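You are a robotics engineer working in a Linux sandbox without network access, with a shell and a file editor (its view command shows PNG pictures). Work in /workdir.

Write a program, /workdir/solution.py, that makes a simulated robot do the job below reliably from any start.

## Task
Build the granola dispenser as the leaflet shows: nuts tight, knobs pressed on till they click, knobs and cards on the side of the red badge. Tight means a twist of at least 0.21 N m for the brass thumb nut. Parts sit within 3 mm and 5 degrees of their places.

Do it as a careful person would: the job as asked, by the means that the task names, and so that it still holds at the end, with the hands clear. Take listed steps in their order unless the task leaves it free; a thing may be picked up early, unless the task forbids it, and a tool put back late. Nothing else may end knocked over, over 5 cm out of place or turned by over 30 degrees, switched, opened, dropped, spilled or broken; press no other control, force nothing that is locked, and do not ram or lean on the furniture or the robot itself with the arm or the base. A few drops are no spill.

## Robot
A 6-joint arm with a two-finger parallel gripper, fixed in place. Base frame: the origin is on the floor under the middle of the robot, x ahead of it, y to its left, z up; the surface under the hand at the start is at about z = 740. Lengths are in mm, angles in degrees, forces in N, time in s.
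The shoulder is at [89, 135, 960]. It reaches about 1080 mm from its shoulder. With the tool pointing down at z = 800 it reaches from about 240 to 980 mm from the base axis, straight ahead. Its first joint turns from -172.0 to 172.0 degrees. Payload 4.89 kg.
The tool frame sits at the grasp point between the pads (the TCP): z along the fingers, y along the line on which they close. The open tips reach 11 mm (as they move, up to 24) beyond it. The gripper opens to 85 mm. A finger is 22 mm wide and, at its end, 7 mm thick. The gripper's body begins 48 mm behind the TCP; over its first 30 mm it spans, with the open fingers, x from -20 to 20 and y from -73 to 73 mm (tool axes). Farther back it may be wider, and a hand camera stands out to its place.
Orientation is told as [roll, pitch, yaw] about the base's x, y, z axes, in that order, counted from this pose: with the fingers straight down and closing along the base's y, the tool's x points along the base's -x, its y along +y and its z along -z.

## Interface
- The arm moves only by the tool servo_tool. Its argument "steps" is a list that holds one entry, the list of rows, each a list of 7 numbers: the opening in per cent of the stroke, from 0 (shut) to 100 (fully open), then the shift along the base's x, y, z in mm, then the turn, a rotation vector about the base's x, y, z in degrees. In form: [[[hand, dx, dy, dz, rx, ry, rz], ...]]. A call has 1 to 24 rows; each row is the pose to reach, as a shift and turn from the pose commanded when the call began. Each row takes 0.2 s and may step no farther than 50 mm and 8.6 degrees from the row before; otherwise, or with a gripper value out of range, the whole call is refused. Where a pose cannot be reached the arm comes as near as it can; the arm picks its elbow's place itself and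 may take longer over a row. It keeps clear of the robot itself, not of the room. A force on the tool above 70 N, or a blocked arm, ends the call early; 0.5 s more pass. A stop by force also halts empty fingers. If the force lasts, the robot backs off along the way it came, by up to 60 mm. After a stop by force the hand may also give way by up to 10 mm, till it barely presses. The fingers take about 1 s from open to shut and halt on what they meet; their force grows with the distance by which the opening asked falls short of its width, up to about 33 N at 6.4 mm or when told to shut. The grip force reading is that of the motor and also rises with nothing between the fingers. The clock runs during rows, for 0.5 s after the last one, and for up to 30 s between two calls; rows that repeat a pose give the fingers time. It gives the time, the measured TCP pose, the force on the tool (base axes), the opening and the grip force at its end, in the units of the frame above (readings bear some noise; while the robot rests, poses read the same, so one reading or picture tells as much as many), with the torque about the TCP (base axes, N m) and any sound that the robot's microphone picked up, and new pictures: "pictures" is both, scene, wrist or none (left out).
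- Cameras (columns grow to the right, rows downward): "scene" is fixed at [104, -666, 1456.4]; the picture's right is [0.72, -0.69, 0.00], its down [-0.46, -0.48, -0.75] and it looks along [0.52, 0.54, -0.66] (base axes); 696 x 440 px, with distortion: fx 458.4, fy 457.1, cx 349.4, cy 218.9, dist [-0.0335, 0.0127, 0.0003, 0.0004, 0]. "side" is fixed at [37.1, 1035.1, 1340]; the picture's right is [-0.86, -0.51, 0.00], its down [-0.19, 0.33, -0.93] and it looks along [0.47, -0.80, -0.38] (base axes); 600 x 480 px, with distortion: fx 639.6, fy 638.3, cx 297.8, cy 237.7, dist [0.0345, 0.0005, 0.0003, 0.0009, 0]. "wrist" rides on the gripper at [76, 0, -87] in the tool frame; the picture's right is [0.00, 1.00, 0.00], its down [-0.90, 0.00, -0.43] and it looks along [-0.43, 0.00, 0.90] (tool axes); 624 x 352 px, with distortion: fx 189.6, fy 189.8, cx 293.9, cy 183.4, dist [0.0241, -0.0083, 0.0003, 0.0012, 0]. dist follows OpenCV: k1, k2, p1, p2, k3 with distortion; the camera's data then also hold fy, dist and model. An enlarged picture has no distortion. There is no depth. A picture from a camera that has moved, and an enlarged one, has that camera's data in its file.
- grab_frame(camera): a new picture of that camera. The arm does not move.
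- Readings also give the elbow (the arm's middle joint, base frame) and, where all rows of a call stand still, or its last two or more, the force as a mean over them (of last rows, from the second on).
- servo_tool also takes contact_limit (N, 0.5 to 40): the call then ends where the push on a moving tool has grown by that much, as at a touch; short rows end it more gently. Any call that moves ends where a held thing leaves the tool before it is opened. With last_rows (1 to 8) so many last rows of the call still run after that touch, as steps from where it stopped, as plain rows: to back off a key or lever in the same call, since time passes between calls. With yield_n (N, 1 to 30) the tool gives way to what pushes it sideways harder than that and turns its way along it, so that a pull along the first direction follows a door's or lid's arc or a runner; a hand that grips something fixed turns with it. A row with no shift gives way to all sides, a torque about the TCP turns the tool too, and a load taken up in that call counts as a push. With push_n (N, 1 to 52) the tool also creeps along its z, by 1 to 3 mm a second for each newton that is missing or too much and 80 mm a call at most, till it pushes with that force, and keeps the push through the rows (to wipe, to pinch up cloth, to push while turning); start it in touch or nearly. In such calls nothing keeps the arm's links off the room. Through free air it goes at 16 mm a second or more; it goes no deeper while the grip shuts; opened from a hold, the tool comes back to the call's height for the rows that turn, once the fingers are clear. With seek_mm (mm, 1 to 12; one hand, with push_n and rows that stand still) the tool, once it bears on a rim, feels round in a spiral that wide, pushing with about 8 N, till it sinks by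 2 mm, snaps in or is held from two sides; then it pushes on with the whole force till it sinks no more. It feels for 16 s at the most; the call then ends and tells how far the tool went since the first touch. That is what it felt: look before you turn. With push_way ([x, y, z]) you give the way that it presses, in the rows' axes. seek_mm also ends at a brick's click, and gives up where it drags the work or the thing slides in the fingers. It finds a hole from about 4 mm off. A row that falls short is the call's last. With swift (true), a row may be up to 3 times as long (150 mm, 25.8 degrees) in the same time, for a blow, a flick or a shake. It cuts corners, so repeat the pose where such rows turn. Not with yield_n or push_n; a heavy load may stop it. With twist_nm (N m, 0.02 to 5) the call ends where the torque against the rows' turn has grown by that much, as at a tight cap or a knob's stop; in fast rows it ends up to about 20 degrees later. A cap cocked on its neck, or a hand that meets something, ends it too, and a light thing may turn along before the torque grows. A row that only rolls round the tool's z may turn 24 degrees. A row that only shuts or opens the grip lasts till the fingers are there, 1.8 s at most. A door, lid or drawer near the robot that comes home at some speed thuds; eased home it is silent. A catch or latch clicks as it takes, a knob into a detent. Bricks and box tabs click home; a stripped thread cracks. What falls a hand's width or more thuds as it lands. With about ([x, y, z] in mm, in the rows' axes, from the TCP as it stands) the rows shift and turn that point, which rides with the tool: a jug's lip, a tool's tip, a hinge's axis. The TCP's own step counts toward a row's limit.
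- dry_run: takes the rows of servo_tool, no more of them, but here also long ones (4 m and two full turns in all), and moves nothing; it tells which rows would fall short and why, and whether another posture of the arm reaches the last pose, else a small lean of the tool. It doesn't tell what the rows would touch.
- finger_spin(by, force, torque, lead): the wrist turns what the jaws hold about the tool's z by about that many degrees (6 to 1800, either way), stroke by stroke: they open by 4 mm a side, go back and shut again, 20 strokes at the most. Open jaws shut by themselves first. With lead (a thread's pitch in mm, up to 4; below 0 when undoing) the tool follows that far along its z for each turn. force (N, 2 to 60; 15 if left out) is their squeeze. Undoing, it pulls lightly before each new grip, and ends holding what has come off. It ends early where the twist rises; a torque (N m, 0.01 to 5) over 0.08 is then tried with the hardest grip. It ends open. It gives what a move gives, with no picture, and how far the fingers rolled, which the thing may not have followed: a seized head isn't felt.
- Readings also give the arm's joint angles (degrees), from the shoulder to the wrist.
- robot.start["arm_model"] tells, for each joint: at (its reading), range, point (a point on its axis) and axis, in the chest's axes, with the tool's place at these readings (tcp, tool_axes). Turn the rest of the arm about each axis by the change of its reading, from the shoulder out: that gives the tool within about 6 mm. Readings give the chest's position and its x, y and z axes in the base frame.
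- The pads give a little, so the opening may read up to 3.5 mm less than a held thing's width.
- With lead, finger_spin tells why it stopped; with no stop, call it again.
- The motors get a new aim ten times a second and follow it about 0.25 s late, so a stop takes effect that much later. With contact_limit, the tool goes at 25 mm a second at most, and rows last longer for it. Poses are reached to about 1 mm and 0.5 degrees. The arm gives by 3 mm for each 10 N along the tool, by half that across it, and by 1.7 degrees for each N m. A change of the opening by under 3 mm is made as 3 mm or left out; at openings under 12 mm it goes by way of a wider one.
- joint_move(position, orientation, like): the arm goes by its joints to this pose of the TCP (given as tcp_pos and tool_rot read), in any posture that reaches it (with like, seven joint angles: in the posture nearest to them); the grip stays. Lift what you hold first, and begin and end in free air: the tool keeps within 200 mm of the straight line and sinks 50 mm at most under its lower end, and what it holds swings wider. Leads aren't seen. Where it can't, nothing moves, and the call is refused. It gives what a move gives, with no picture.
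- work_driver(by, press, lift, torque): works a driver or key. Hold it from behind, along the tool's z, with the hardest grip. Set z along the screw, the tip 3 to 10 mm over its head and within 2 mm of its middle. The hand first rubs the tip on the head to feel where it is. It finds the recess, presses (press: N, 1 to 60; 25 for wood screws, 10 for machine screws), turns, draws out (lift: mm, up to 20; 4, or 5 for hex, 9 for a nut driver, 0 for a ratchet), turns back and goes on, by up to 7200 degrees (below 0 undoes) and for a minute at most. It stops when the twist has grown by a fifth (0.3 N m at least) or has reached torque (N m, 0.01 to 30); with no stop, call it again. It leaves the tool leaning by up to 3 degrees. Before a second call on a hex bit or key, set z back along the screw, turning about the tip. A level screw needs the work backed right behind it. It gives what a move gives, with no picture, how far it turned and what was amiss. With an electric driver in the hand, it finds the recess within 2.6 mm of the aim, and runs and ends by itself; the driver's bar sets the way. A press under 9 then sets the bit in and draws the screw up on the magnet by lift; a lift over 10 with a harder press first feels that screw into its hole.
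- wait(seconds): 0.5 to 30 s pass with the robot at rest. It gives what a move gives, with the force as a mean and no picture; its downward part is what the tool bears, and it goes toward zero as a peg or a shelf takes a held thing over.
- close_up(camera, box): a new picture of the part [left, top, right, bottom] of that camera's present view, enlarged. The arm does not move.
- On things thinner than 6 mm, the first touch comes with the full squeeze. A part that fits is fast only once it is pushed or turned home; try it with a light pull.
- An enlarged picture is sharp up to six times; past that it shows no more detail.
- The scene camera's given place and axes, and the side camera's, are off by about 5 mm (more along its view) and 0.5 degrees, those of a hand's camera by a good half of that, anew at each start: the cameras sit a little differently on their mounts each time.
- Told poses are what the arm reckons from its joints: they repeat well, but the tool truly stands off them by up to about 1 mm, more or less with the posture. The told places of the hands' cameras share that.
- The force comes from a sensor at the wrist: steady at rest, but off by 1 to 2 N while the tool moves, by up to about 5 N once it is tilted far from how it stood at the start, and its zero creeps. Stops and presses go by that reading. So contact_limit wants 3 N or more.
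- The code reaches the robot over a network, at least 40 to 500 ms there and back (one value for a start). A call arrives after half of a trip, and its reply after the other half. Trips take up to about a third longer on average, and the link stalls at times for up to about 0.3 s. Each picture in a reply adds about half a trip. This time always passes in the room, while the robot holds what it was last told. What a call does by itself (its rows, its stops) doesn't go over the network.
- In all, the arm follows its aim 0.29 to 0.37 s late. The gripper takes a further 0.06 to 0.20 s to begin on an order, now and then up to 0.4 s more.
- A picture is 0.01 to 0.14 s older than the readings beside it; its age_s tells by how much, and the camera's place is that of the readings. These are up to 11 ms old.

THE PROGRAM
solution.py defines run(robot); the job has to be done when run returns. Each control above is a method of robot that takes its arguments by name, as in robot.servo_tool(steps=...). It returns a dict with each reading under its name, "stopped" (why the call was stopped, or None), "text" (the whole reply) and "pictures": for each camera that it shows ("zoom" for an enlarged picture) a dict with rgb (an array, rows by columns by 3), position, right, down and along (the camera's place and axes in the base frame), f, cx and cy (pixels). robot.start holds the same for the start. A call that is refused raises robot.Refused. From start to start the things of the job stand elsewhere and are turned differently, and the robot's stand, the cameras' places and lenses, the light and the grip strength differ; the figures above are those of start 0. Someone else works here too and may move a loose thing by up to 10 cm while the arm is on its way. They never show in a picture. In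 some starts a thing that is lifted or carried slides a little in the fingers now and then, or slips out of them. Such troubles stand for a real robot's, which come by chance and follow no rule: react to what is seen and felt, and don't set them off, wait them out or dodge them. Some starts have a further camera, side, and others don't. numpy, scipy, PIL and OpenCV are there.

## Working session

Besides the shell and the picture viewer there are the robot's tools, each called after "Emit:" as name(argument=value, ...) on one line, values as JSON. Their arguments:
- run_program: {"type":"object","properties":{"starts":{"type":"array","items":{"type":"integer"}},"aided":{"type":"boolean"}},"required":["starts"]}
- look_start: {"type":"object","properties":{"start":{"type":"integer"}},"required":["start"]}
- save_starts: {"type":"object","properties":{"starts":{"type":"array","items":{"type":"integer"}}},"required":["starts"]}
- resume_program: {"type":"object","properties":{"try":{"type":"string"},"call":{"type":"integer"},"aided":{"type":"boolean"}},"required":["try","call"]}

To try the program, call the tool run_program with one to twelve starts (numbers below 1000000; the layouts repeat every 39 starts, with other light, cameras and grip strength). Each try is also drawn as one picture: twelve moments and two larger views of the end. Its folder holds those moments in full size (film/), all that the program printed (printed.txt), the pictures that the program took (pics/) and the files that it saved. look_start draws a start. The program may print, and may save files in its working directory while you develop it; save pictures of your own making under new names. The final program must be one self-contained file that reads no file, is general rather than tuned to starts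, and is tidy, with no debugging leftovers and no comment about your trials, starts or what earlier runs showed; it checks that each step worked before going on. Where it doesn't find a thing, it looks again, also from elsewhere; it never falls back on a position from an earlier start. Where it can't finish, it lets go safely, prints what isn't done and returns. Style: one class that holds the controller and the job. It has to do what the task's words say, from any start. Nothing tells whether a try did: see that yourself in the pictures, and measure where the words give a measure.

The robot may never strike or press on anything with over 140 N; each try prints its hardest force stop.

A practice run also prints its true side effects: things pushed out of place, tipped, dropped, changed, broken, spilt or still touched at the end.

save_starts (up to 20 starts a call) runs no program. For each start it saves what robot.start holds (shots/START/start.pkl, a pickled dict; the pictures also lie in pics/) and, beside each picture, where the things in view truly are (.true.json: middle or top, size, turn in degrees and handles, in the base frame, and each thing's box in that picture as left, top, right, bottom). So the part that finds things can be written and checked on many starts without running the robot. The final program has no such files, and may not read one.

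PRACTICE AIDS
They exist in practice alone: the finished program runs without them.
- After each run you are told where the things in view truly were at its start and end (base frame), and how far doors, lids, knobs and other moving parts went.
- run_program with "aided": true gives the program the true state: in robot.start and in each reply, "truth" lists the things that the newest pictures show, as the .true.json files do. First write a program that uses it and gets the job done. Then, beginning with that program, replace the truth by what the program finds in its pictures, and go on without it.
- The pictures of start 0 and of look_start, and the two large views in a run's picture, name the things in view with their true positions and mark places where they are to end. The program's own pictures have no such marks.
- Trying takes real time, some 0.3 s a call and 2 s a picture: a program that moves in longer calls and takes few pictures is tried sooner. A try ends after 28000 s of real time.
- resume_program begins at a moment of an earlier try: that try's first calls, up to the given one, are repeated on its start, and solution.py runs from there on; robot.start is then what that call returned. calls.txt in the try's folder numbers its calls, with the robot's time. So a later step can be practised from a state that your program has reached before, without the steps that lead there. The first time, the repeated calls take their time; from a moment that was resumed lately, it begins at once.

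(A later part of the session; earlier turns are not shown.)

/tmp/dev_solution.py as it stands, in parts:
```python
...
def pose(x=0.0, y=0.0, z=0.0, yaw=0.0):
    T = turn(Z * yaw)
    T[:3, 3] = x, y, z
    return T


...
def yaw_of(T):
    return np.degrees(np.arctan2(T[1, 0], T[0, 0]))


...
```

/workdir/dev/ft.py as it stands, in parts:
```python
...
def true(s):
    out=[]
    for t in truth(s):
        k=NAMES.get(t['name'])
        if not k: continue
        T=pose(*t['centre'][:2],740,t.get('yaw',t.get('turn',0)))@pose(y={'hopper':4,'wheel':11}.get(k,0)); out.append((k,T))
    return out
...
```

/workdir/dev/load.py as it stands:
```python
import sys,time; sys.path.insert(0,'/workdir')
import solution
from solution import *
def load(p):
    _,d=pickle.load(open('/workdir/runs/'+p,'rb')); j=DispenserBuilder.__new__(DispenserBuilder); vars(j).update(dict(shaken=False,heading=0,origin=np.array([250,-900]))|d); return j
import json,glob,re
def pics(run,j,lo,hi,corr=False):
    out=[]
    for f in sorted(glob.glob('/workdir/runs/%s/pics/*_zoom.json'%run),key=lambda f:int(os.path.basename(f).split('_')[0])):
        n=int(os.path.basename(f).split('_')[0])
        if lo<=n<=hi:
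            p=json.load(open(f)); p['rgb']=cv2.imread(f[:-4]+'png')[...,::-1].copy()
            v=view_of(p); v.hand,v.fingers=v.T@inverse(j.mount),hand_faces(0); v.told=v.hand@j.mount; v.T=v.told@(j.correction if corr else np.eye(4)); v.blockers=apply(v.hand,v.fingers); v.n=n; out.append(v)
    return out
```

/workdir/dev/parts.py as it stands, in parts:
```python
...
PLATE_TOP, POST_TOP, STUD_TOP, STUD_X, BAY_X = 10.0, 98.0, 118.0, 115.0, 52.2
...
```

Emit:
run_program(starts=[232,233,234,235,236,237,238,239,240,241,242,243])

```text
start 232: the program ran to its end; ended at 1793 s after 728 calls; force stops 0; side effects: none; picture: runs/054_start232/film.png
truly, at the start (base frame, mm): crumb catcher middle [525.0, -176.0, 748.0], turned -93.0 degrees; wooden bridge middle [622.0, -145.0, 745.0], turned -88.0 degrees; dispenser chute middle [656.0, 69.0, 758.0], turned -78.0 degrees; wheel housing middle [663.0, 167.0, 770.0], turned -79.0 degrees; hopper seal middle [671.0, 271.0, 747.0], turned 178.0 degrees; clear hopper middle [764.0, 61.0, 792.0], turned -78.0 degrees; hopper lid middle [799.0, 252.0, 754.0], turned 131.0 degrees; paddle wheel middle [556.0, 34.0, 759.0], turned -94.0 degrees; orange granola card middle [484.0, -530.0, 771.0], turned -93.0 degrees; dispenser chute middle [526.0, -369.0, 758.0], turned 145.0 degrees; wheel housing middle [881.0, -443.0, 770.0], turned 33.0 degrees; hopper seal middle [806.0, -582.0, 747.0], turned -109.0 degrees; clear hopper middle [635.0, -522.0, 792.0], turned 32.0 degrees; hopper lid middle [764.0, -479.0, 754.0], turned -90.0 degrees; paddle wheel middle [655.0, -392.0, 759.0], turned -92.0 degrees; teal muesli card middle [528.0, -532.0, 771.0], turned -93.0 degrees
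truly, at the end (base frame, mm): crumb catcher middle [746.0, -151.0, 759.0], turned -90.0 degrees; wooden bridge middle [745.0, -149.0, 843.0], turned -90.0 degrees; dispenser chute middle [745.0, -97.0, 844.0], turned 180.0 degrees; wheel housing middle [745.0, -96.0, 885.0], turned -90.0 degrees; hopper seal middle [745.0, -96.0, 917.0], turned -180.0 degrees; clear hopper middle [741.0, -96.0, 964.0], turned -90.0 degrees; hopper lid middle [745.0, -96.0, 1023.0], turned 90.0 degrees; paddle wheel middle [735.0, -96.0, 888.0], turned -90.0 degrees; orange granola card middle [697.0, -96.0, 1014.0], turned -90.0 degrees; dispenser chute middle [746.0, -201.0, 844.0], turned 90.0 degrees; wheel housing middle [747.0, -201.0, 885.0], turned 90.0 degrees; hopper seal middle [747.0, -201.0, 917.0], turned 90.0 degrees; clear hopper middle [743.0, -200.0, 964.0], turned -89.0 degrees; hopper lid middle [747.0, -200.0, 1023.0], turned -90.0 degrees; paddle wheel middle [736.0, -201.0, 888.0], turned -90.0 degrees; teal muesli card middle [698.0, -200.0, 1014.0], turned -90.0 degrees
While fitting the catcher: the catcher slipped out of the fingers.
While fitting the catcher: the catcher slipped out of the fingers.
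While fitting the catcher: the catcher slipped out of the fingers.
The dispenser is built.

start 233: the program ran to its end; ended at 1522 s after 605 calls; force stops 0; side effects: none; picture: runs/054_start233/film.png
truly, at the start (base frame, mm): crumb catcher middle [607.0, -42.0, 748.0], turned -85.0 degrees; wooden bridge middle [711.0, -73.0, 745.0], turned -89.0 degrees; dispenser chute middle [753.0, 162.0, 758.0], turned -76.0 degrees; wheel housing middle [630.0, 219.0, 770.0], turned 29.0 degrees; hopper seal middle [772.0, 391.0, 747.0], turned 64.0 degrees; clear hopper middle [899.0, 163.0, 792.0], turned 23.0 degrees; hopper lid middle [889.0, 307.0, 754.0], turned 106.0 degrees; paddle wheel middle [647.0, 139.0, 759.0], turned -86.0 degrees; orange granola card middle [655.0, -432.0, 771.0], turned -78.0 degrees; dispenser chute middle [642.0, -257.0, 758.0], turned 44.0 degrees; wheel housing middle [764.0, -384.0, 770.0], turned -94.0 degrees; hopper seal middle [646.0, -528.0, 747.0], turned -99.0 degrees; clear hopper middle [911.0, -267.0, 792.0], turned -79.0 degrees; hopper lid middle [916.0, -435.0, 754.0], turned 121.0 degrees; paddle wheel middle [777.0, -279.0, 759.0], turned -106.0 degrees; teal muesli card middle [698.0, -423.0, 771.0], turned -78.0 degrees
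truly, at the end (base frame, mm): crumb catcher middle [846.0, -51.0, 759.0], turned -90.0 degrees; wooden bridge middle [845.0, -51.0, 843.0], turned -90.0 degrees; dispenser chute middle [845.0, 1.0, 844.0], turned -180.0 degrees; wheel housing middle [845.0, 1.0, 885.0], turned -90.0 degrees; hopper seal middle [845.0, 1.0, 917.0], turned 0.0 degrees; clear hopper middle [841.0, 1.0, 964.0], turned -90.0 degrees; hopper lid middle [844.0, 1.0, 1023.0], turned 90.0 degrees; paddle wheel middle [836.0, 1.0, 888.0], turned -90.0 degrees; orange granola card middle [797.0, 1.0, 1014.0], turned -91.0 degrees; dispenser chute middle [846.0, -103.0, 844.0], turned 0.0 degrees; wheel housing middle [847.0, -103.0, 885.0], turned -90.0 degrees; hopper seal middle [847.0, -103.0, 917.0], turned 0.0 degrees; clear hopper middle [843.0, -103.0, 964.0], turned -91.0 degrees; hopper lid middle [846.0, -103.0, 1023.0], turned 90.0 degrees; paddle wheel middle [836.0, -102.0, 888.0], turned -90.0 degrees; teal muesli card middle [799.0, -102.0, 1014.0], turned -91.0 degrees
The dispenser is built.

start 234: the program ran to its end; ended at 1556 s after 607 calls; force stops 0; side effects: none; picture: runs/054_start234/film.png
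truly, at the start (base frame, mm): crumb catcher middle [520.0, -50.0, 748.0], turned -90.0 degrees; wooden bridge middle [608.0, -49.0, 745.0], turned -91.0 degrees; dispenser chute middle [696.0, 134.0, 758.0], turned -77.0 degrees; wheel housing middle [660.0, 225.0, 770.0], turned -88.0 degrees; hopper seal middle [686.0, 373.0, 747.0], turned 106.0 degrees; clear hopper middle [804.0, 166.0, 792.0], turned -88.0 degrees; hopper lid middle [818.0, 301.0, 754.0], turned -91.0 degrees; paddle wheel middle [546.0, 141.0, 759.0], turned -79.0 degrees; orange granola card middle [601.0, -365.0, 771.0], turned -87.0 degrees; dispenser chute middle [666.0, -236.0, 758.0], turned -126.0 degrees; wheel housing middle [936.0, -423.0, 770.0], turned -177.0 degrees; hopper seal middle [532.0, -344.0, 747.0], turned 78.0 degrees; clear hopper middle [798.0, -277.0, 792.0], turned -58.0 degrees; hopper lid middle [745.0, -430.0, 754.0], turned -98.0 degrees; paddle wheel middle [537.0, -230.0, 759.0], turned -98.0 degrees; teal muesli card middle [645.0, -363.0, 771.0], turned -87.0 degrees
truly, at the end (base frame, mm): crumb catcher middle [745.0, -51.0, 759.0], turned -90.0 degrees; wooden bridge middle [745.0, -50.0, 843.0], turned -90.0 degrees; dispenser chute middle [746.0, 1.0, 844.0], turned 180.0 degrees; wheel housing middle [746.0, 1.0, 885.0], turned -90.0 degrees; hopper seal middle [746.0, 0.0, 917.0], turned 90.0 degrees; clear hopper middle [742.0, 1.0, 964.0], turned -90.0 degrees; hopper lid middle [746.0, 1.0, 1023.0], turned -90.0 degrees; paddle wheel middle [735.0, 1.0, 888.0], turned -90.0 degrees; orange granola card middle [698.0, 1.0, 1014.0], turned -89.0 degrees; dispenser chute middle [745.0, -102.0, 844.0], turned 90.0 degrees; wheel housing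 middle [746.0, -103.0, 885.0], turned 90.0 degrees; hopper seal middle [746.0, -103.0, 917.0], turned 91.0 degrees; clear hopper middle [742.0, -103.0, 964.0], turned -89.0 degrees; hopper lid middle [746.0, -103.0, 1023.0], turned -89.0 degrees; paddle wheel middle [735.0, -102.0, 888.0], turned -89.0 degrees; teal muesli card middle [697.0, -104.0, 1014.0], turned -89.0 degrees
The dispenser is built.

start 235: the program ran to its end; ended at 1700 s after 597 calls; force stops 0; side effects: none; picture: runs/054_start235/film.png
truly, at the start (base frame, mm): crumb catcher middle [567.0, -67.0, 748.0], turned 91.0 degrees; wooden bridge middle [657.0, -114.0, 745.0], turned -93.0 degrees; dispenser chute middle [711.0, 107.0, 758.0], turned -88.0 degrees; wheel housing middle [742.0, 302.0, 770.0], turned -180.0 degrees; hopper seal middle [632.0, 302.0, 747.0], turned -82.0 degrees; clear hopper middle [826.0, 140.0, 792.0], turned -88.0 degrees; hopper lid middle [856.0, 269.0, 754.0], turned -20.0 degrees; paddle wheel middle [575.0, 89.0, 759.0], turned -89.0 degrees; orange granola card middle [590.0, -481.0, 771.0], turned -90.0 degrees; dispenser chute middle [997.0, -371.0, 758.0], turned 151.0 degrees; wheel housing middle [662.0, -389.0, 770.0], turned -98.0 degrees; hopper seal middle [721.0, -557.0, 747.0], turned -58.0 degrees; clear hopper middle [954.0, -173.0, 792.0], turned -159.0 degrees; hopper lid middle [863.0, -566.0, 754.0], turned -20.0 degrees; paddle wheel middle [646.0, -305.0, 759.0], turned -96.0 degrees; teal muesli card middle [634.0, -480.0, 771.0], turned -90.0 degrees
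truly, at the end (base frame, mm): crumb catcher middle [794.0, -100.0, 759.0], turned 90.0 degrees; wooden bridge middle [795.0, -100.0, 843.0], turned -91.0 degrees; dispenser chute middle [796.0, -49.0, 844.0], turned 180.0 degrees; wheel housing middle [796.0, -49.0, 885.0], turned 90.0 degrees; hopper seal middle [796.0, -50.0, 917.0], turned -90.0 degrees; clear hopper middle [792.0, -50.0, 964.0], turned -90.0 degrees; hopper lid middle [796.0, -50.0, 1023.0], turned 1.0 degrees; paddle wheel middle [786.0, -49.0, 888.0], turned -90.0 degrees; orange granola card middle [748.0, -51.0, 1014.0], turned -89.0 degrees; dispenser chute middle [795.0, -153.0, 844.0], turned 89.0 degrees; wheel housing middle [794.0, -153.0, 885.0], turned -91.0 degrees; hopper seal middle [794.0, -153.0, 917.0], turned -1.0 degrees; clear hopper middle [791.0, -154.0, 964.0], turned -91.0 degrees; hopper lid middle [794.0, -155.0, 1023.0], turned -1.0 degrees; paddle wheel middle [785.0, -152.0, 888.0], turned -91.0 degrees; teal muesli card middle [746.0, -153.0, 1014.0], turned -91.0 degrees
The dispenser is built.

start 236: the program ran to its end; ended at 1618 s after 620 calls; force stops 0; side effects: none; picture: runs/054_start236/film.png
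truly, at the start (base frame, mm): crumb catcher middle [571.0, -143.0, 748.0], turned 88.0 degrees; wooden bridge middle [663.0, -124.0, 745.0], turned -87.0 degrees; dispenser chute middle [732.0, 137.0, 758.0], turned -109.0 degrees; wheel housing middle [685.0, 231.0, 770.0], turned -71.0 degrees; hopper seal middle [668.0, 322.0, 747.0], turned -153.0 degrees; clear hopper middle [863.0, 159.0, 792.0], turned -18.0 degrees; hopper lid middle [855.0, 315.0, 754.0], turned -42.0 degrees; paddle wheel middle [579.0, 68.0, 759.0], turned -110.0 degrees; orange granola card middle [544.0, -453.0, 771.0], turned -74.0 degrees; dispenser chute middle [959.0, -133.0, 758.0], turned -138.0 degrees; wheel housing middle [697.0, -315.0, 770.0], turned -68.0 degrees; hopper seal middle [709.0, -545.0, 747.0], turned -116.0 degrees; clear hopper middle [822.0, -315.0, 792.0], turned -90.0 degrees; hopper lid middle [1002.0, -398.0, 754.0], turned -1.0 degrees; paddle wheel middle [585.0, -305.0, 759.0], turned -83.0 degrees; teal muesli card middle [586.0, -441.0, 771.0], turned -74.0 degrees
truly, at the end (base frame, mm): crumb catcher middle [795.0, -100.0, 759.0], turned 90.0 degrees; wooden bridge middle [794.0, -100.0, 843.0], turned -90.0 degrees; dispenser chute middle [794.0, -48.0, 844.0], turned 179.0 degrees; wheel housing middle [794.0, -48.0, 885.0], turned -91.0 degrees; hopper seal middle [793.0, -49.0, 917.0], turned 179.0 degrees; clear hopper middle [789.0, -48.0, 964.0], turned -91.0 degrees; hopper lid middle [793.0, -49.0, 1023.0], turned -91.0 degrees; paddle wheel middle [784.0, -49.0, 888.0], turned -91.0 degrees; orange granola card middle [745.0, -48.0, 1014.0], turned -91.0 degrees; dispenser chute middle [795.0, -152.0, 844.0], turned 90.0 degrees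; wheel housing middle [794.0, -153.0, 885.0], turned -91.0 degrees; hopper seal middle [794.0, -153.0, 917.0], turned -90.0 degrees; clear hopper middle [790.0, -154.0, 964.0], turned -90.0 degrees; hopper lid middle [793.0, -154.0, 1023.0], turned -1.0 degrees; paddle wheel middle [784.0, -153.0, 888.0], turned -90.0 degrees; teal muesli card middle [745.0, -154.0, 1014.0], turned -90.0 degrees
While fitting the hopper: the hopper could not be picked up.
The dispenser is built.

start 237: the program ran to its end; ended at 1594 s after 622 calls; force stops 0; side effects: none; picture: runs/054_start237/film.png
truly, at the start (base frame, mm): crumb catcher middle [621.0, -51.0, 748.0], turned -91.0 degrees; wooden bridge middle [721.0, -38.0, 745.0], turned -95.0 degrees; dispenser chute middle [736.0, 184.0, 758.0], turned -61.0 degrees; wheel housing middle [787.0, 278.0, 770.0], turned 179.0 degrees; hopper seal middle [761.0, 368.0, 747.0], turned -128.0 degrees; clear hopper middle [863.0, 158.0, 792.0], turned -94.0 degrees; hopper lid middle [890.0, 305.0, 754.0], turned -74.0 degrees; paddle wheel middle [620.0, 152.0, 759.0], turned -69.0 degrees; orange granola card middle [610.0, -440.0, 771.0], turned -125.0 degrees; dispenser chute middle [980.0, -152.0, 758.0], turned -8.0 degrees; wheel housing middle [768.0, -492.0, 770.0], turned -87.0 degrees; hopper seal middle [817.0, -248.0, 747.0], turned -40.0 degrees; clear hopper middle [782.0, -366.0, 792.0], turned -11.0 degrees; hopper lid middle [969.0, -375.0, 754.0], turned 59.0 degrees; paddle wheel middle [634.0, -214.0, 759.0], turned -88.0 degrees; teal muesli card middle [646.0, -466.0, 771.0], turned -125.0 degrees
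truly, at the end (base frame, mm): crumb catcher middle [846.0, -51.0, 759.0], turned -90.0 degrees; wooden bridge middle [845.0, -50.0, 843.0], turned -90.0 degrees; dispenser chute middle [846.0, 2.0, 844.0], turned -180.0 degrees; wheel housing middle [846.0, 3.0, 885.0], turned 90.0 degrees; hopper seal middle [846.0, 3.0, 917.0], turned 180.0 degrees; clear hopper middle [842.0, 3.0, 964.0], turned -90.0 degrees; hopper lid middle [846.0, 2.0, 1023.0], turned -90.0 degrees; paddle wheel middle [835.0, 2.0, 888.0], turned -90.0 degrees; orange granola card middle [798.0, 3.0, 1014.0], turned -90.0 degrees; dispenser chute middle [846.0, -102.0, 844.0], turned 90.0 degrees; wheel housing middle [846.0, -101.0, 885.0], turned -90.0 degrees; hopper seal middle [846.0, -101.0, 917.0], turned -90.0 degrees; clear hopper middle [842.0, -101.0, 964.0], turned -90.0 degrees; hopper lid middle [846.0, -100.0, 1023.0], turned 89.0 degrees; paddle wheel middle [836.0, -102.0, 888.0], turned -91.0 degrees; teal muesli card middle [798.0, -100.0, 1014.0], turned -90.0 degrees
The dispenser is built.

start 238: the program ran to its end; ended at 1480 s after 618 calls; force stops 0; side effects: none; picture: runs/054_start238/film.png
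truly, at the start (base frame, mm): crumb catcher middle [630.0, -185.0, 748.0], turned -91.0 degrees; wooden bridge middle [721.0, -155.0, 745.0], turned -91.0 degrees; dispenser chute middle [723.0, 23.0, 758.0], turned -103.0 degrees; wheel housing middle [614.0, 172.0, 770.0], turned 100.0 degrees; hopper seal middle [708.0, 258.0, 747.0], turned -150.0 degrees; clear hopper middle [886.0, 44.0, 792.0], turned -92.0 degrees; hopper lid middle [899.0, 203.0, 754.0], turned -103.0 degrees; paddle wheel middle [622.0, 46.0, 759.0], turned -80.0 degrees; orange granola card middle [633.0, -528.0, 771.0], turned -91.0 degrees; dispenser chute middle [640.0, -438.0, 758.0], turned -177.0 degrees; wheel housing middle [1002.0, -224.0, 770.0], turned 127.0 degrees; hopper seal middle [749.0, -695.0, 747.0], turned -85.0 degrees; clear hopper middle [866.0, -393.0, 792.0], turned -108.0 degrees; hopper lid middle [841.0, -570.0, 754.0], turned 88.0 degrees; paddle wheel middle [648.0, -344.0, 759.0], turned -103.0 degrees; teal muesli card middle [677.0, -529.0, 771.0], turned -91.0 degrees
truly, at the end (base frame, mm): crumb catcher middle [845.0, -150.0, 759.0], turned -90.0 degrees; wooden bridge middle [845.0, -150.0, 843.0], turned -90.0 degrees; dispenser chute middle [846.0, -98.0, 844.0], turned 180.0 degrees; wheel housing middle [847.0, -98.0, 885.0], turned 90.0 degrees; hopper seal middle [846.0, -98.0, 917.0], turned 180.0 degrees; clear hopper middle [843.0, -98.0, 964.0], turned -90.0 degrees; hopper lid middle [846.0, -98.0, 1023.0], turned -90.0 degrees; paddle wheel middle [836.0, -99.0, 888.0], turned -91.0 degrees; orange granola card middle [799.0, -98.0, 1014.0], turned -90.0 degrees; dispenser chute middle [846.0, -202.0, 844.0], turned 180.0 degrees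; wheel housing middle [847.0, -203.0, 885.0], turned 90.0 degrees; hopper seal middle [847.0, -203.0, 917.0], turned -1.0 degrees; clear hopper middle [843.0, -203.0, 964.0], turned -91.0 degrees; hopper lid middle [848.0, -204.0, 1023.0], turned 89.0 degrees; paddle wheel middle [835.0, -203.0, 888.0], turned -90.0 degrees; teal muesli card middle [799.0, -202.0, 1014.0], turned -92.0 degrees
The dispenser is built.

start 239: the program ran to its end; ended at 1577 s after 614 calls; force stops 0; side effects: none; picture: runs/054_start239/film.png
truly, at the start (base frame, mm): crumb catcher middle [561.0, 45.0, 748.0], turned -79.0 degrees; wooden bridge middle [668.0, -18.0, 745.0], turned -92.0 degrees; dispenser chute middle [655.0, 270.0, 758.0], turned -172.0 degrees; wheel housing middle [747.0, 255.0, 770.0], turned 19.0 degrees; hopper seal middle [547.0, 286.0, 747.0], turned -87.0 degrees; clear hopper middle [861.0, 243.0, 792.0], turned 83.0 degrees; hopper lid middle [846.0, 369.0, 754.0], turned 80.0 degrees; paddle wheel middle [599.0, 190.0, 759.0], turned -90.0 degrees; orange granola card middle [582.0, -332.0, 771.0], turned -57.0 degrees; dispenser chute middle [798.0, -301.0, 758.0], turned -27.0 degrees; wheel housing middle [955.0, -44.0, 770.0], turned 39.0 degrees; hopper seal middle [713.0, -195.0, 747.0], turned 83.0 degrees; clear hopper middle [964.0, -230.0, 792.0], turned 161.0 degrees; hopper lid middle [906.0, -384.0, 754.0], turned -174.0 degrees; paddle wheel middle [567.0, -178.0, 759.0], turned -90.0 degrees; teal muesli card middle [619.0, -308.0, 771.0], turned -57.0 degrees
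truly, at the end (base frame, mm): crumb catcher middle [795.0, 0.0, 759.0], turned -90.0 degrees; wooden bridge middle [795.0, 0.0, 843.0], turned -90.0 degrees; dispenser chute middle [796.0, 52.0, 844.0], turned 90.0 degrees; wheel housing middle [796.0, 52.0, 885.0], turned -89.0 degrees; hopper seal middle [796.0, 51.0, 917.0], turned -90.0 degrees; clear hopper middle [792.0, 51.0, 964.0], turned -90.0 degrees; hopper lid middle [795.0, 50.0, 1023.0], turned 90.0 degrees; paddle wheel middle [785.0, 52.0, 888.0], turned -89.0 degrees; orange granola card middle [748.0, 51.0, 1014.0], turned -90.0 degrees; dispenser chute middle [796.0, -52.0, 844.0], turned -90.0 degrees; wheel housing middle [795.0, -53.0, 885.0], turned 90.0 degrees; hopper seal middle [795.0, -53.0, 917.0], turned 90.0 degrees; clear hopper middle [792.0, -53.0, 964.0], turned -90.0 degrees; hopper lid middle [795.0, -53.0, 1023.0], turned 180.0 degrees; paddle wheel middle [786.0, -53.0, 888.0], turned -90.0 degrees; teal muesli card middle [747.0, -53.0, 1014.0], turned -90.0 degrees
The dispenser is built.

start 240: the program ran to its end; ended at 1692 s after 641 calls; force stops 0; side effects: none; picture: runs/054_start240/film.png
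truly, at the start (base frame, mm): crumb catcher middle [562.0, -71.0, 748.0], turned -91.0 degrees; wooden bridge middle [658.0, -29.0, 745.0], turned -94.0 degrees; dispenser chute middle [916.0, -121.0, 758.0], turned -109.0 degrees; wheel housing middle [704.0, 170.0, 770.0], turned -69.0 degrees; hopper seal middle [587.0, 302.0, 747.0], turned -173.0 degrees; clear hopper middle [811.0, 188.0, 792.0], turned 86.0 degrees; hopper lid middle [836.0, 359.0, 754.0], turned 21.0 degrees; paddle wheel middle [597.0, 145.0, 759.0], turned -98.0 degrees; orange granola card middle [592.0, -426.0, 771.0], turned -54.0 degrees; dispenser chute middle [764.0, -254.0, 758.0], turned 13.0 degrees; wheel housing middle [589.0, -542.0, 770.0], turned 63.0 degrees; hopper seal middle [717.0, -514.0, 747.0], turned 69.0 degrees; clear hopper middle [886.0, -276.0, 792.0], turned -95.0 degrees; hopper lid middle [902.0, -481.0, 754.0], turned -56.0 degrees; paddle wheel middle [610.0, -232.0, 759.0], turned -102.0 degrees; teal muesli card middle [628.0, -400.0, 771.0], turned -54.0 degrees
truly, at the end (base frame, mm): crumb catcher middle [795.0, -49.0, 759.0], turned -91.0 degrees; wooden bridge middle [795.0, -50.0, 843.0], turned -91.0 degrees; dispenser chute middle [796.0, 1.0, 844.0], turned 180.0 degrees; wheel housing middle [795.0, 0.0, 885.0], turned -90.0 degrees; hopper seal middle [795.0, 0.0, 917.0], turned -180.0 degrees; clear hopper middle [791.0, -1.0, 964.0], turned -90.0 degrees; hopper lid middle [795.0, -2.0, 1023.0], turned 0.0 degrees; paddle wheel middle [785.0, 0.0, 888.0], turned -89.0 degrees; orange granola card middle [747.0, -2.0, 1014.0], turned -89.0 degrees; dispenser chute middle [795.0, -103.0, 844.0], turned -91.0 degrees; wheel housing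 middle [796.0, -104.0, 885.0], turned 89.0 degrees; hopper seal middle [796.0, -105.0, 917.0], turned 89.0 degrees; clear hopper middle [792.0, -105.0, 964.0], turned -91.0 degrees; hopper lid middle [796.0, -105.0, 1023.0], turned -1.0 degrees; paddle wheel middle [785.0, -104.0, 888.0], turned -90.0 degrees; teal muesli card middle [747.0, -105.0, 1014.0], turned -90.0 degrees
While fitting the knob: the knob could not be picked up.
The dispenser is built.

start 241: the program ran to its end; ended at 1659 s after 630 calls; force stops 0; side effects: none; picture: runs/054_start241/film.png
truly, at the start (base frame, mm): crumb catcher middle [567.0, -22.0, 748.0], turned -88.0 degrees; wooden bridge middle [665.0, -50.0, 745.0], turned -90.0 degrees; dispenser chute middle [732.0, 137.0, 758.0], turned -86.0 degrees; wheel housing middle [670.0, 254.0, 770.0], turned 92.0 degrees; hopper seal middle [644.0, 361.0, 747.0], turned -77.0 degrees; clear hopper middle [844.0, 174.0, 792.0], turned 19.0 degrees; hopper lid middle [823.0, 347.0, 754.0], turned -164.0 degrees; paddle wheel middle [568.0, 142.0, 759.0], turned -69.0 degrees; orange granola card middle [546.0, -405.0, 771.0], turned -109.0 degrees; dispenser chute middle [708.0, -236.0, 758.0], turned -105.0 degrees; wheel housing middle [1034.0, -310.0, 770.0], turned 174.0 degrees; hopper seal middle [572.0, -533.0, 747.0], turned 6.0 degrees; clear hopper middle [824.0, -279.0, 792.0], turned -91.0 degrees; hopper lid middle [770.0, -426.0, 754.0], turned -46.0 degrees; paddle wheel middle [603.0, -232.0, 759.0], turned -97.0 degrees; teal muesli card middle [588.0, -419.0, 771.0], turned -109.0 degrees
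truly, at the end (base frame, mm): crumb catcher middle [796.0, -50.0, 759.0], turned -90.0 degrees; wooden bridge middle [796.0, -51.0, 843.0], turned -90.0 degrees; dispenser chute middle [796.0, 2.0, 844.0], turned -180.0 degrees; wheel housing middle [795.0, 1.0, 885.0], turned 90.0 degrees; hopper seal middle [795.0, 2.0, 917.0], turned -90.0 degrees; clear hopper middle [792.0, 2.0, 964.0], turned -90.0 degrees; hopper lid middle [796.0, 2.0, 1023.0], turned 180.0 degrees; paddle wheel middle [786.0, 1.0, 888.0], turned -90.0 degrees; orange granola card middle [747.0, 2.0, 1014.0], turned -90.0 degrees; dispenser chute middle [797.0, -103.0, 844.0], turned -180.0 degrees; wheel housing middle [797.0, -103.0, 885.0], turned 90.0 degrees; hopper seal middle [797.0, -103.0, 917.0], turned 90.0 degrees; clear hopper middle [793.0, -104.0, 964.0], turned -90.0 degrees; hopper lid middle [797.0, -103.0, 1023.0], turned -1.0 degrees; paddle wheel middle [786.0, -104.0, 888.0], turned -90.0 degrees; teal muesli card middle [750.0, -103.0, 1014.0], turned -90.0 degrees
While fitting the nut: the nut could not be picked up.
The dispenser is built.

start 242: the program ran to its end; ended at 1890 s after 666 calls; force stops 0; side effects: none; picture: runs/054_start242/film.png
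truly, at the start (base frame, mm): crumb catcher middle [556.0, -145.0, 748.0], turned -87.0 degrees; wooden bridge middle [668.0, -102.0, 745.0], turned -83.0 degrees; dispenser chute middle [729.0, 84.0, 758.0], turned -98.0 degrees; wheel housing middle [672.0, 198.0, 770.0], turned 2.0 degrees; hopper seal middle [689.0, 306.0, 747.0], turned 83.0 degrees; clear hopper middle [840.0, 147.0, 792.0], turned -71.0 degrees; hopper lid middle [812.0, 276.0, 754.0], turned -98.0 degrees; paddle wheel middle [607.0, 119.0, 759.0], turned -82.0 degrees; orange granola card middle [633.0, -502.0, 771.0], turned -52.0 degrees; dispenser chute middle [942.0, -164.0, 758.0], turned 91.0 degrees; wheel housing middle [753.0, -354.0, 770.0], turned -90.0 degrees; hopper seal middle [613.0, -609.0, 747.0], turned -103.0 degrees; clear hopper middle [902.0, -341.0, 792.0], turned -28.0 degrees; hopper lid middle [913.0, -510.0, 754.0], turned -53.0 degrees; paddle wheel middle [625.0, -310.0, 759.0], turned -94.0 degrees; teal muesli card middle [668.0, -475.0, 771.0], turned -52.0 degrees
truly, at the end (base frame, mm): crumb catcher middle [796.0, -101.0, 759.0], turned -90.0 degrees; wooden bridge middle [795.0, -100.0, 843.0], turned -90.0 degrees; dispenser chute middle [796.0, -48.0, 844.0], turned 180.0 degrees; wheel housing middle [797.0, -47.0, 885.0], turned -90.0 degrees; hopper seal middle [797.0, -47.0, 917.0], turned 90.0 degrees; clear hopper middle [792.0, -47.0, 964.0], turned -89.0 degrees; hopper lid middle [796.0, -47.0, 1023.0], turned -89.0 degrees; paddle wheel middle [786.0, -47.0, 888.0], turned -90.0 degrees; orange granola card middle [748.0, -46.0, 1014.0], turned -90.0 degrees; dispenser chute middle [795.0, -152.0, 844.0], turned -1.0 degrees; wheel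 housing middle [796.0, -152.0, 885.0], turned -91.0 degrees; hopper seal middle [796.0, -153.0, 917.0], turned -1.0 degrees; clear hopper middle [792.0, -153.0, 964.0], turned -91.0 degrees; hopper lid middle [796.0, -153.0, 1023.0], turned -1.0 degrees; paddle wheel middle [785.0, -152.0, 888.0], turned -91.0 degrees; teal muesli card middle [747.0, -152.0, 1014.0], turned -91.0 degrees
While fitting the nut: the nut slipped out of the fingers.
While fitting the chute: the chute could not be picked up.
The dispenser is built.

start 243: the program ran to its end; ended at 1624 s after 637 calls; force stops 0; side effects: none; picture: runs/054_start243/film.png
truly, at the start (base frame, mm): crumb catcher middle [598.0, -1.0, 748.0], turned -89.0 degrees; wooden bridge middle [711.0, -1.0, 745.0], turned -90.0 degrees; dispenser chute middle [743.0, 189.0, 758.0], turned 9.0 degrees; wheel housing middle [756.0, 310.0, 770.0], turned -91.0 degrees; hopper seal middle [679.0, 375.0, 747.0], turned -91.0 degrees; clear hopper middle [897.0, 241.0, 792.0], turned 35.0 degrees; hopper lid middle [880.0, 413.0, 754.0], turned 27.0 degrees; paddle wheel middle [644.0, 189.0, 759.0], turned -89.0 degrees; orange granola card middle [678.0, -297.0, 771.0], turned -95.0 degrees; dispenser chute middle [743.0, -527.0, 758.0], turned 168.0 degrees; wheel housing middle [747.0, -202.0, 770.0], turned -107.0 degrees; hopper seal middle [825.0, -317.0, 747.0], turned -91.0 degrees; clear hopper middle [875.0, -199.0, 792.0], turned -85.0 degrees; hopper lid middle [855.0, -416.0, 754.0], turned -82.0 degrees; paddle wheel middle [644.0, -212.0, 759.0], turned -75.0 degrees; teal muesli card middle [722.0, -301.0, 771.0], turned -95.0 degrees
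truly, at the end (base frame, mm): crumb catcher middle [846.0, -1.0, 759.0], turned -90.0 degrees; wooden bridge middle [845.0, 0.0, 843.0], turned -90.0 degrees; dispenser chute middle [846.0, 52.0, 844.0], turned -90.0 degrees; wheel housing middle [846.0, 52.0, 885.0], turned -90.0 degrees; hopper seal middle [846.0, 52.0, 917.0], turned -90.0 degrees; clear hopper middle [842.0, 52.0, 964.0], turned -90.0 degrees; hopper lid middle [846.0, 52.0, 1023.0], turned 0.0 degrees; paddle wheel middle [835.0, 51.0, 888.0], turned -90.0 degrees; orange granola card middle [798.0, 52.0, 1014.0], turned -90.0 degrees; dispenser chute middle [846.0, -52.0, 844.0], turned 90.0 degrees; wheel housing middle [847.0, -51.0, 885.0], turned -90.0 degrees; hopper seal middle [847.0, -51.0, 917.0], turned -180.0 degrees; clear hopper middle [843.0, -51.0, 964.0], turned -90.0 degrees; hopper lid middle [847.0, -51.0, 1023.0], turned -90.0 degrees; paddle wheel middle [837.0, -52.0, 888.0], turned -90.0 degrees; teal muesli card middle [799.0, -51.0, 1014.0], turned -90.0 degrees
The dispenser is built.
```

```bash
cd /workdir/dev && cat > t37.py <<'EOF'
from load import *
for d in sorted(glob.glob('/workdir/runs/%s*'%sys.argv[1])):
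    j=load(os.path.basename(d)+'/ck_lid1.pkl'); S=j.built['stand',0].T
    s=d[-3:]+' stand %.1f %.1f %.1f |'%(*S[:2,3],yaw_of(S))
    for side in (-1,1):
        axis=(S@pose(side*BAY_X))[:2,3]
        for k in ('chute','housing','seal','hopper','lid'):
            if (k,side) in j.built: s+=' %s %.1f,%.1f'%(k[:2],*(j.built[k,side].T[:2,3]-axis))
        s+=' |'
    print(s)
EOF
python3 t37.py 054; ls ../start0/pics; python3 -c "
import json;d=json.load(open('/workdir/start0/pics/000_scene.json'));print(list(d))"; ls ../shots/0/pics 2>/dev/null | head; python3 -c "
import json,glob;f=glob.glob('/workdir/shots/0/**/*.true.json',recursive=True)[0];d=json.load(open(f));print(type(d));t=d if isinstance(d,list) else d.get('things',d);print(str(t)[:600]);print({k for x in t for k in x},[x.get('name') for x in t])" | cut -c1-1500
```

```text
232 stand 745.2 -149.3 -89.9 | ch -0.2,-0.0 ho -0.3,1.8 se -0.4,1.3 ho -0.3,1.7 li 0.2,1.6 | ch 0.1,-0.0 ho 1.8,1.0 se 1.7,1.2 ho -0.2,1.5 |
233 stand 845.5 -49.8 -90.0 | ch 0.2,0.1 ho -0.4,-1.4 se -0.7,-1.9 ho -0.7,-1.4 li -0.6,-1.5 | ch 0.1,0.1 ho 1.9,-0.8 se 1.8,-0.6 ho 1.5,-0.7 |
234 stand 743.6 -50.1 -89.9 | ch 0.1,0.1 ho 2.0,-1.6 se 2.3,-1.9 ho 1.8,-1.4 li 2.6,-1.2 | ch 0.2,0.1 ho 1.4,-0.3 se 1.3,-1.0 ho 1.7,-0.8 |
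235 stand 795.3 -100.2 -90.0 | ch 0.4,-0.1 ho 1.3,-0.4 se 1.3,-1.6 ho 0.5,-1.5 li 0.5,-1.2 | ch -0.9,0.4 ho -0.9,-0.1 se -0.8,-0.6 ho -0.2,-1.7 |
236 stand 795.2 -99.9 -90.0 | ch -0.4,-0.1 ho -1.2,-0.4 se -1.7,-1.5 ho -1.9,-0.5 li -1.8,-0.7 | ch -1.5,0.4 ho -0.8,-0.2 se -1.3,-0.7 ho -1.5,-2.1 |
237 stand 845.4 -49.9 -90.0 | ch 0.5,-0.3 ho 0.8,0.7 se 0.5,0.2 ho 0.9,0.4 li 1.8,-0.2 | ch 0.6,0.7 ho 1.0,1.1 se 1.2,1.1 ho 1.3,1.4 |
238 stand 844.7 -149.5 -89.9 | ch 0.9,0.5 ho 2.1,-0.3 se 1.6,-0.8 ho 2.0,-0.3 li 1.8,-0.7 | ch -0.4,0.1 ho 1.8,-0.5 se 1.9,-1.3 ho 2.0,-1.4 |
239 stand 795.3 -0.4 -89.9 | ch 0.1,-0.1 ho 1.4,-0.3 se 0.4,-0.9 ho 0.5,-1.4 li 0.7,-1.4 | ch 1.2,0.4 ho 0.2,0.1 se 0.1,-0.7 ho -0.1,-1.0 |
240 stand 794.1 -49.8 -90.1 | ch -0.1,-0.3 ho 1.1,-1.6 se 1.1,-3.2 ho 0.1,-3.3 li 0.8,-3.0 | ch -0.0,-0.3 ho 1.0,-1.3 se 0.4,-1.8 ho 1.8,-3.1 |
241 stand 795.2 -49.7 -90.0 | ch 0.7,-1.3 ho 0.6,-1.3 se 0.4,-0.7 ho 0.0,-0.8 li 1.0,-1.0 | ch 1.2,-0.6 ho 1.8,-1.3 se 2.0,-1.5 ho 2.6,-1.6 |
242 stand 794.6 -99.6 -90.0 | ch 1.0,0.1 ho 2.1,0.5 se 1.7,0.0 ho 1.6,0.9 li 1.7,0.8 | ch -0.0,0.1 ho 1.4,-0.3 se 1.7,-1.0 ho 2.0,-1.2 |
243 stand 844.9 0.1 -89.9 | ch -0.0,0.1 ho 1.5,-0.2 se 1.3,-0.5 ho 1.3,-0.2 li 1.9,-0.6 | ch -0.0,0.1 ho 2.3,0.9 se 2.2,0.7 ho 2.1,0.6 |
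000_scene.json
000_scene.png
000_side.json
000_side.png
000_wrist.json
000_wrist.png
['position', 'right', 'down', 'along', 'f', 'cx', 'cy', 'fy', 'dist', 'model', 'age_s']
000_scene.json
000_scene.png
000_scene.true.json
000_side.json
000_side.png
000_side.true.json
000_wrist.json
000_wrist.png
000_wrist.true.json
<class 'dict'>
[{'name': 'crumb catcher', 'centre': [520.0, -50.0, 748.0], 'size': [205.0, 58.0, 17.0], 'yaw': -90.0, 'tilt': 0, 'foot_top_z': [740.0, 757.0], 'box': [203, 120, 300, 148]}, {'name': 'wooden bridge', 'centre': [608.0, -49.0, 745.0], 'size': [256.0, 72.0, 10.0], 'yaw': -91.0, 'tilt': 0, 'foot_top_z': [740.0, 750.0], 'box': [200, 155, 311, 186]}, {'name': 'dispenser chute', 'centre': [696.0, 134.0, 758.0], 'size': [58.0, 58.0, 36.0], 'yaw': -77.0, 'tilt': 0, 'foot_top_z': [740.0, 776.0], 'box': [318, 194, 345, 220]}, {'name': 'wheel housing', 'centre': [660.0, 225.0, 770.0], 'size': [58.0, 58.0,
{'name', 'yaw', 'tilt', 'box', 'size', 'foot_top_z', 'centre'} ['crumb catcher', 'wooden bridge', 'dispenser chute', 'wheel housing', 'hopper seal', 'clear hopper', 'hopper lid', 'paddle wheel', 'orange granola card', 'dispenser chute', 'wheel housing', 'hopper seal', 'clear hopper', 'hopper lid', 'paddle wheel', 'teal muesli card']
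```

```bash
cd /workdir/dev && ls && wc -l geo.py parts.py body.py find.py ctl.py job.py && grep -n "def " job.py | head -100
```

```text
C0.pkl
DROP_
EXP_drop.py
EXP_flip.py
MODE
an.py
bak44
bak45
bak50
body.py
build.py
calib0.py
chk.py
col.pkl
col.py
ctl.py
dbg.py
det.py
dims.py
draw.py
e.py
e1.py
e2.py
e3.py
e4.py
f2.py
f3.py
fall.py
feas.py
final.py
find.py
found.pkl
ft.py
ft2.py
ft3.py
ft4.py
geo.py
head.txt
hf.py
ih.py
ih2.py
ih3.py
ih4.py
job.py
kn.py
leaf.py
leaf2.py
lf.py
lf2.py
lg.sh
lg2.sh
load.py
mc.py
mk.sh
models.py
mont.py
parts.py
plan.py
pr.py
r1.py
r2.py
r3.py
rect.py
sd.py
sh2.py
showsave.py
st.py
sub.py
sv.py
sv31.pkl
t1.py
t10.py
t11.py
t12.py
t13.py
t14.py
t2.py
t20.py
t21.py
t22.py
t3.py
t30.py
t31.py
t32.py
t33.py
t34.py
t35.py
t36.py
t37.py
t4.py
t5.py
t6.py
t7.py
t8.py
t9.py
tri.py
truth.py
unused.py
why.py
world.pkl
   359 geo.py
   204 parts.py
   242 body.py
   322 find.py
   250 ctl.py
   618 job.py
  1995 total
4:    def corner(self):
7:    def all(self, name):
10:    def sweep(self, aside=0.0):
17:    def map_table(self, views, masks):
26:    def survey(self, views):
47:    def calibrate(self):
61:    def prepare(self):
73:    def locate_stand(self, yaw, reach):
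93:    def support(self, name, side):
96:    def sort_cards(self):
106:    def sightings(self, thing, views, centre, radius, levels, hunches=()):
123:    def guesses(self, thing, views, likely):
131:    def confirm(self, thing, guess, least=0.64):
149:    def follow_neighbours(self, thing, views):
164:    def look_for(self, thing):
177:    def comfort(self, hand, exact, rough, width, boxes):
188:    def choose(self, part, holds, goals, out, depth):
207:    def plan_building(self, part, home):
216:    def roominess(self, part, *shunned):
224:    def plan_parking(self, part, holds, *shunned):
233:        def goals(hold):
237:    def plan_dragging(self, part):
246:        def merit_at(point):
261:    def sighted(self, thing, afar):
272:    def take(self, part, plan):
277:        def off(distance):
295:    def grip(self, part, way):
320:    def seen_in_hand(self, view, guess, reach=1.5, free=(0, 1, 2, 4, 5)):
331:    def follow_slide(self, view):
346:    def keep_hold(self, view):
363:    def line_up(self, support, place):
381:    def offset_from(self, home):
385:    def lower(self, home, spread):
409:    def bring_home(self, support, place):
417:    def let_go(self, out=Z):
424:    def put_down(self, goal):
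436:    def drag(self, part, start, step):
449:    def seat(self, support, place):
454:    def screw_on(self, support, place):
474:    def spin(self, **how):
481:    def press_on(self, support, place):
497:    def locate(self, support, plan):
513:    def fit_in(self, part, plan, support, place):
527:    def tidy_up(self):
542:    def plan_without(self, part, home, things):
550:    def make_way(self, part, home):
570:    def step(self, name, side, on, place):
587:    def build(self):
603:    def withdraw(self):
611:    def run(self):
```

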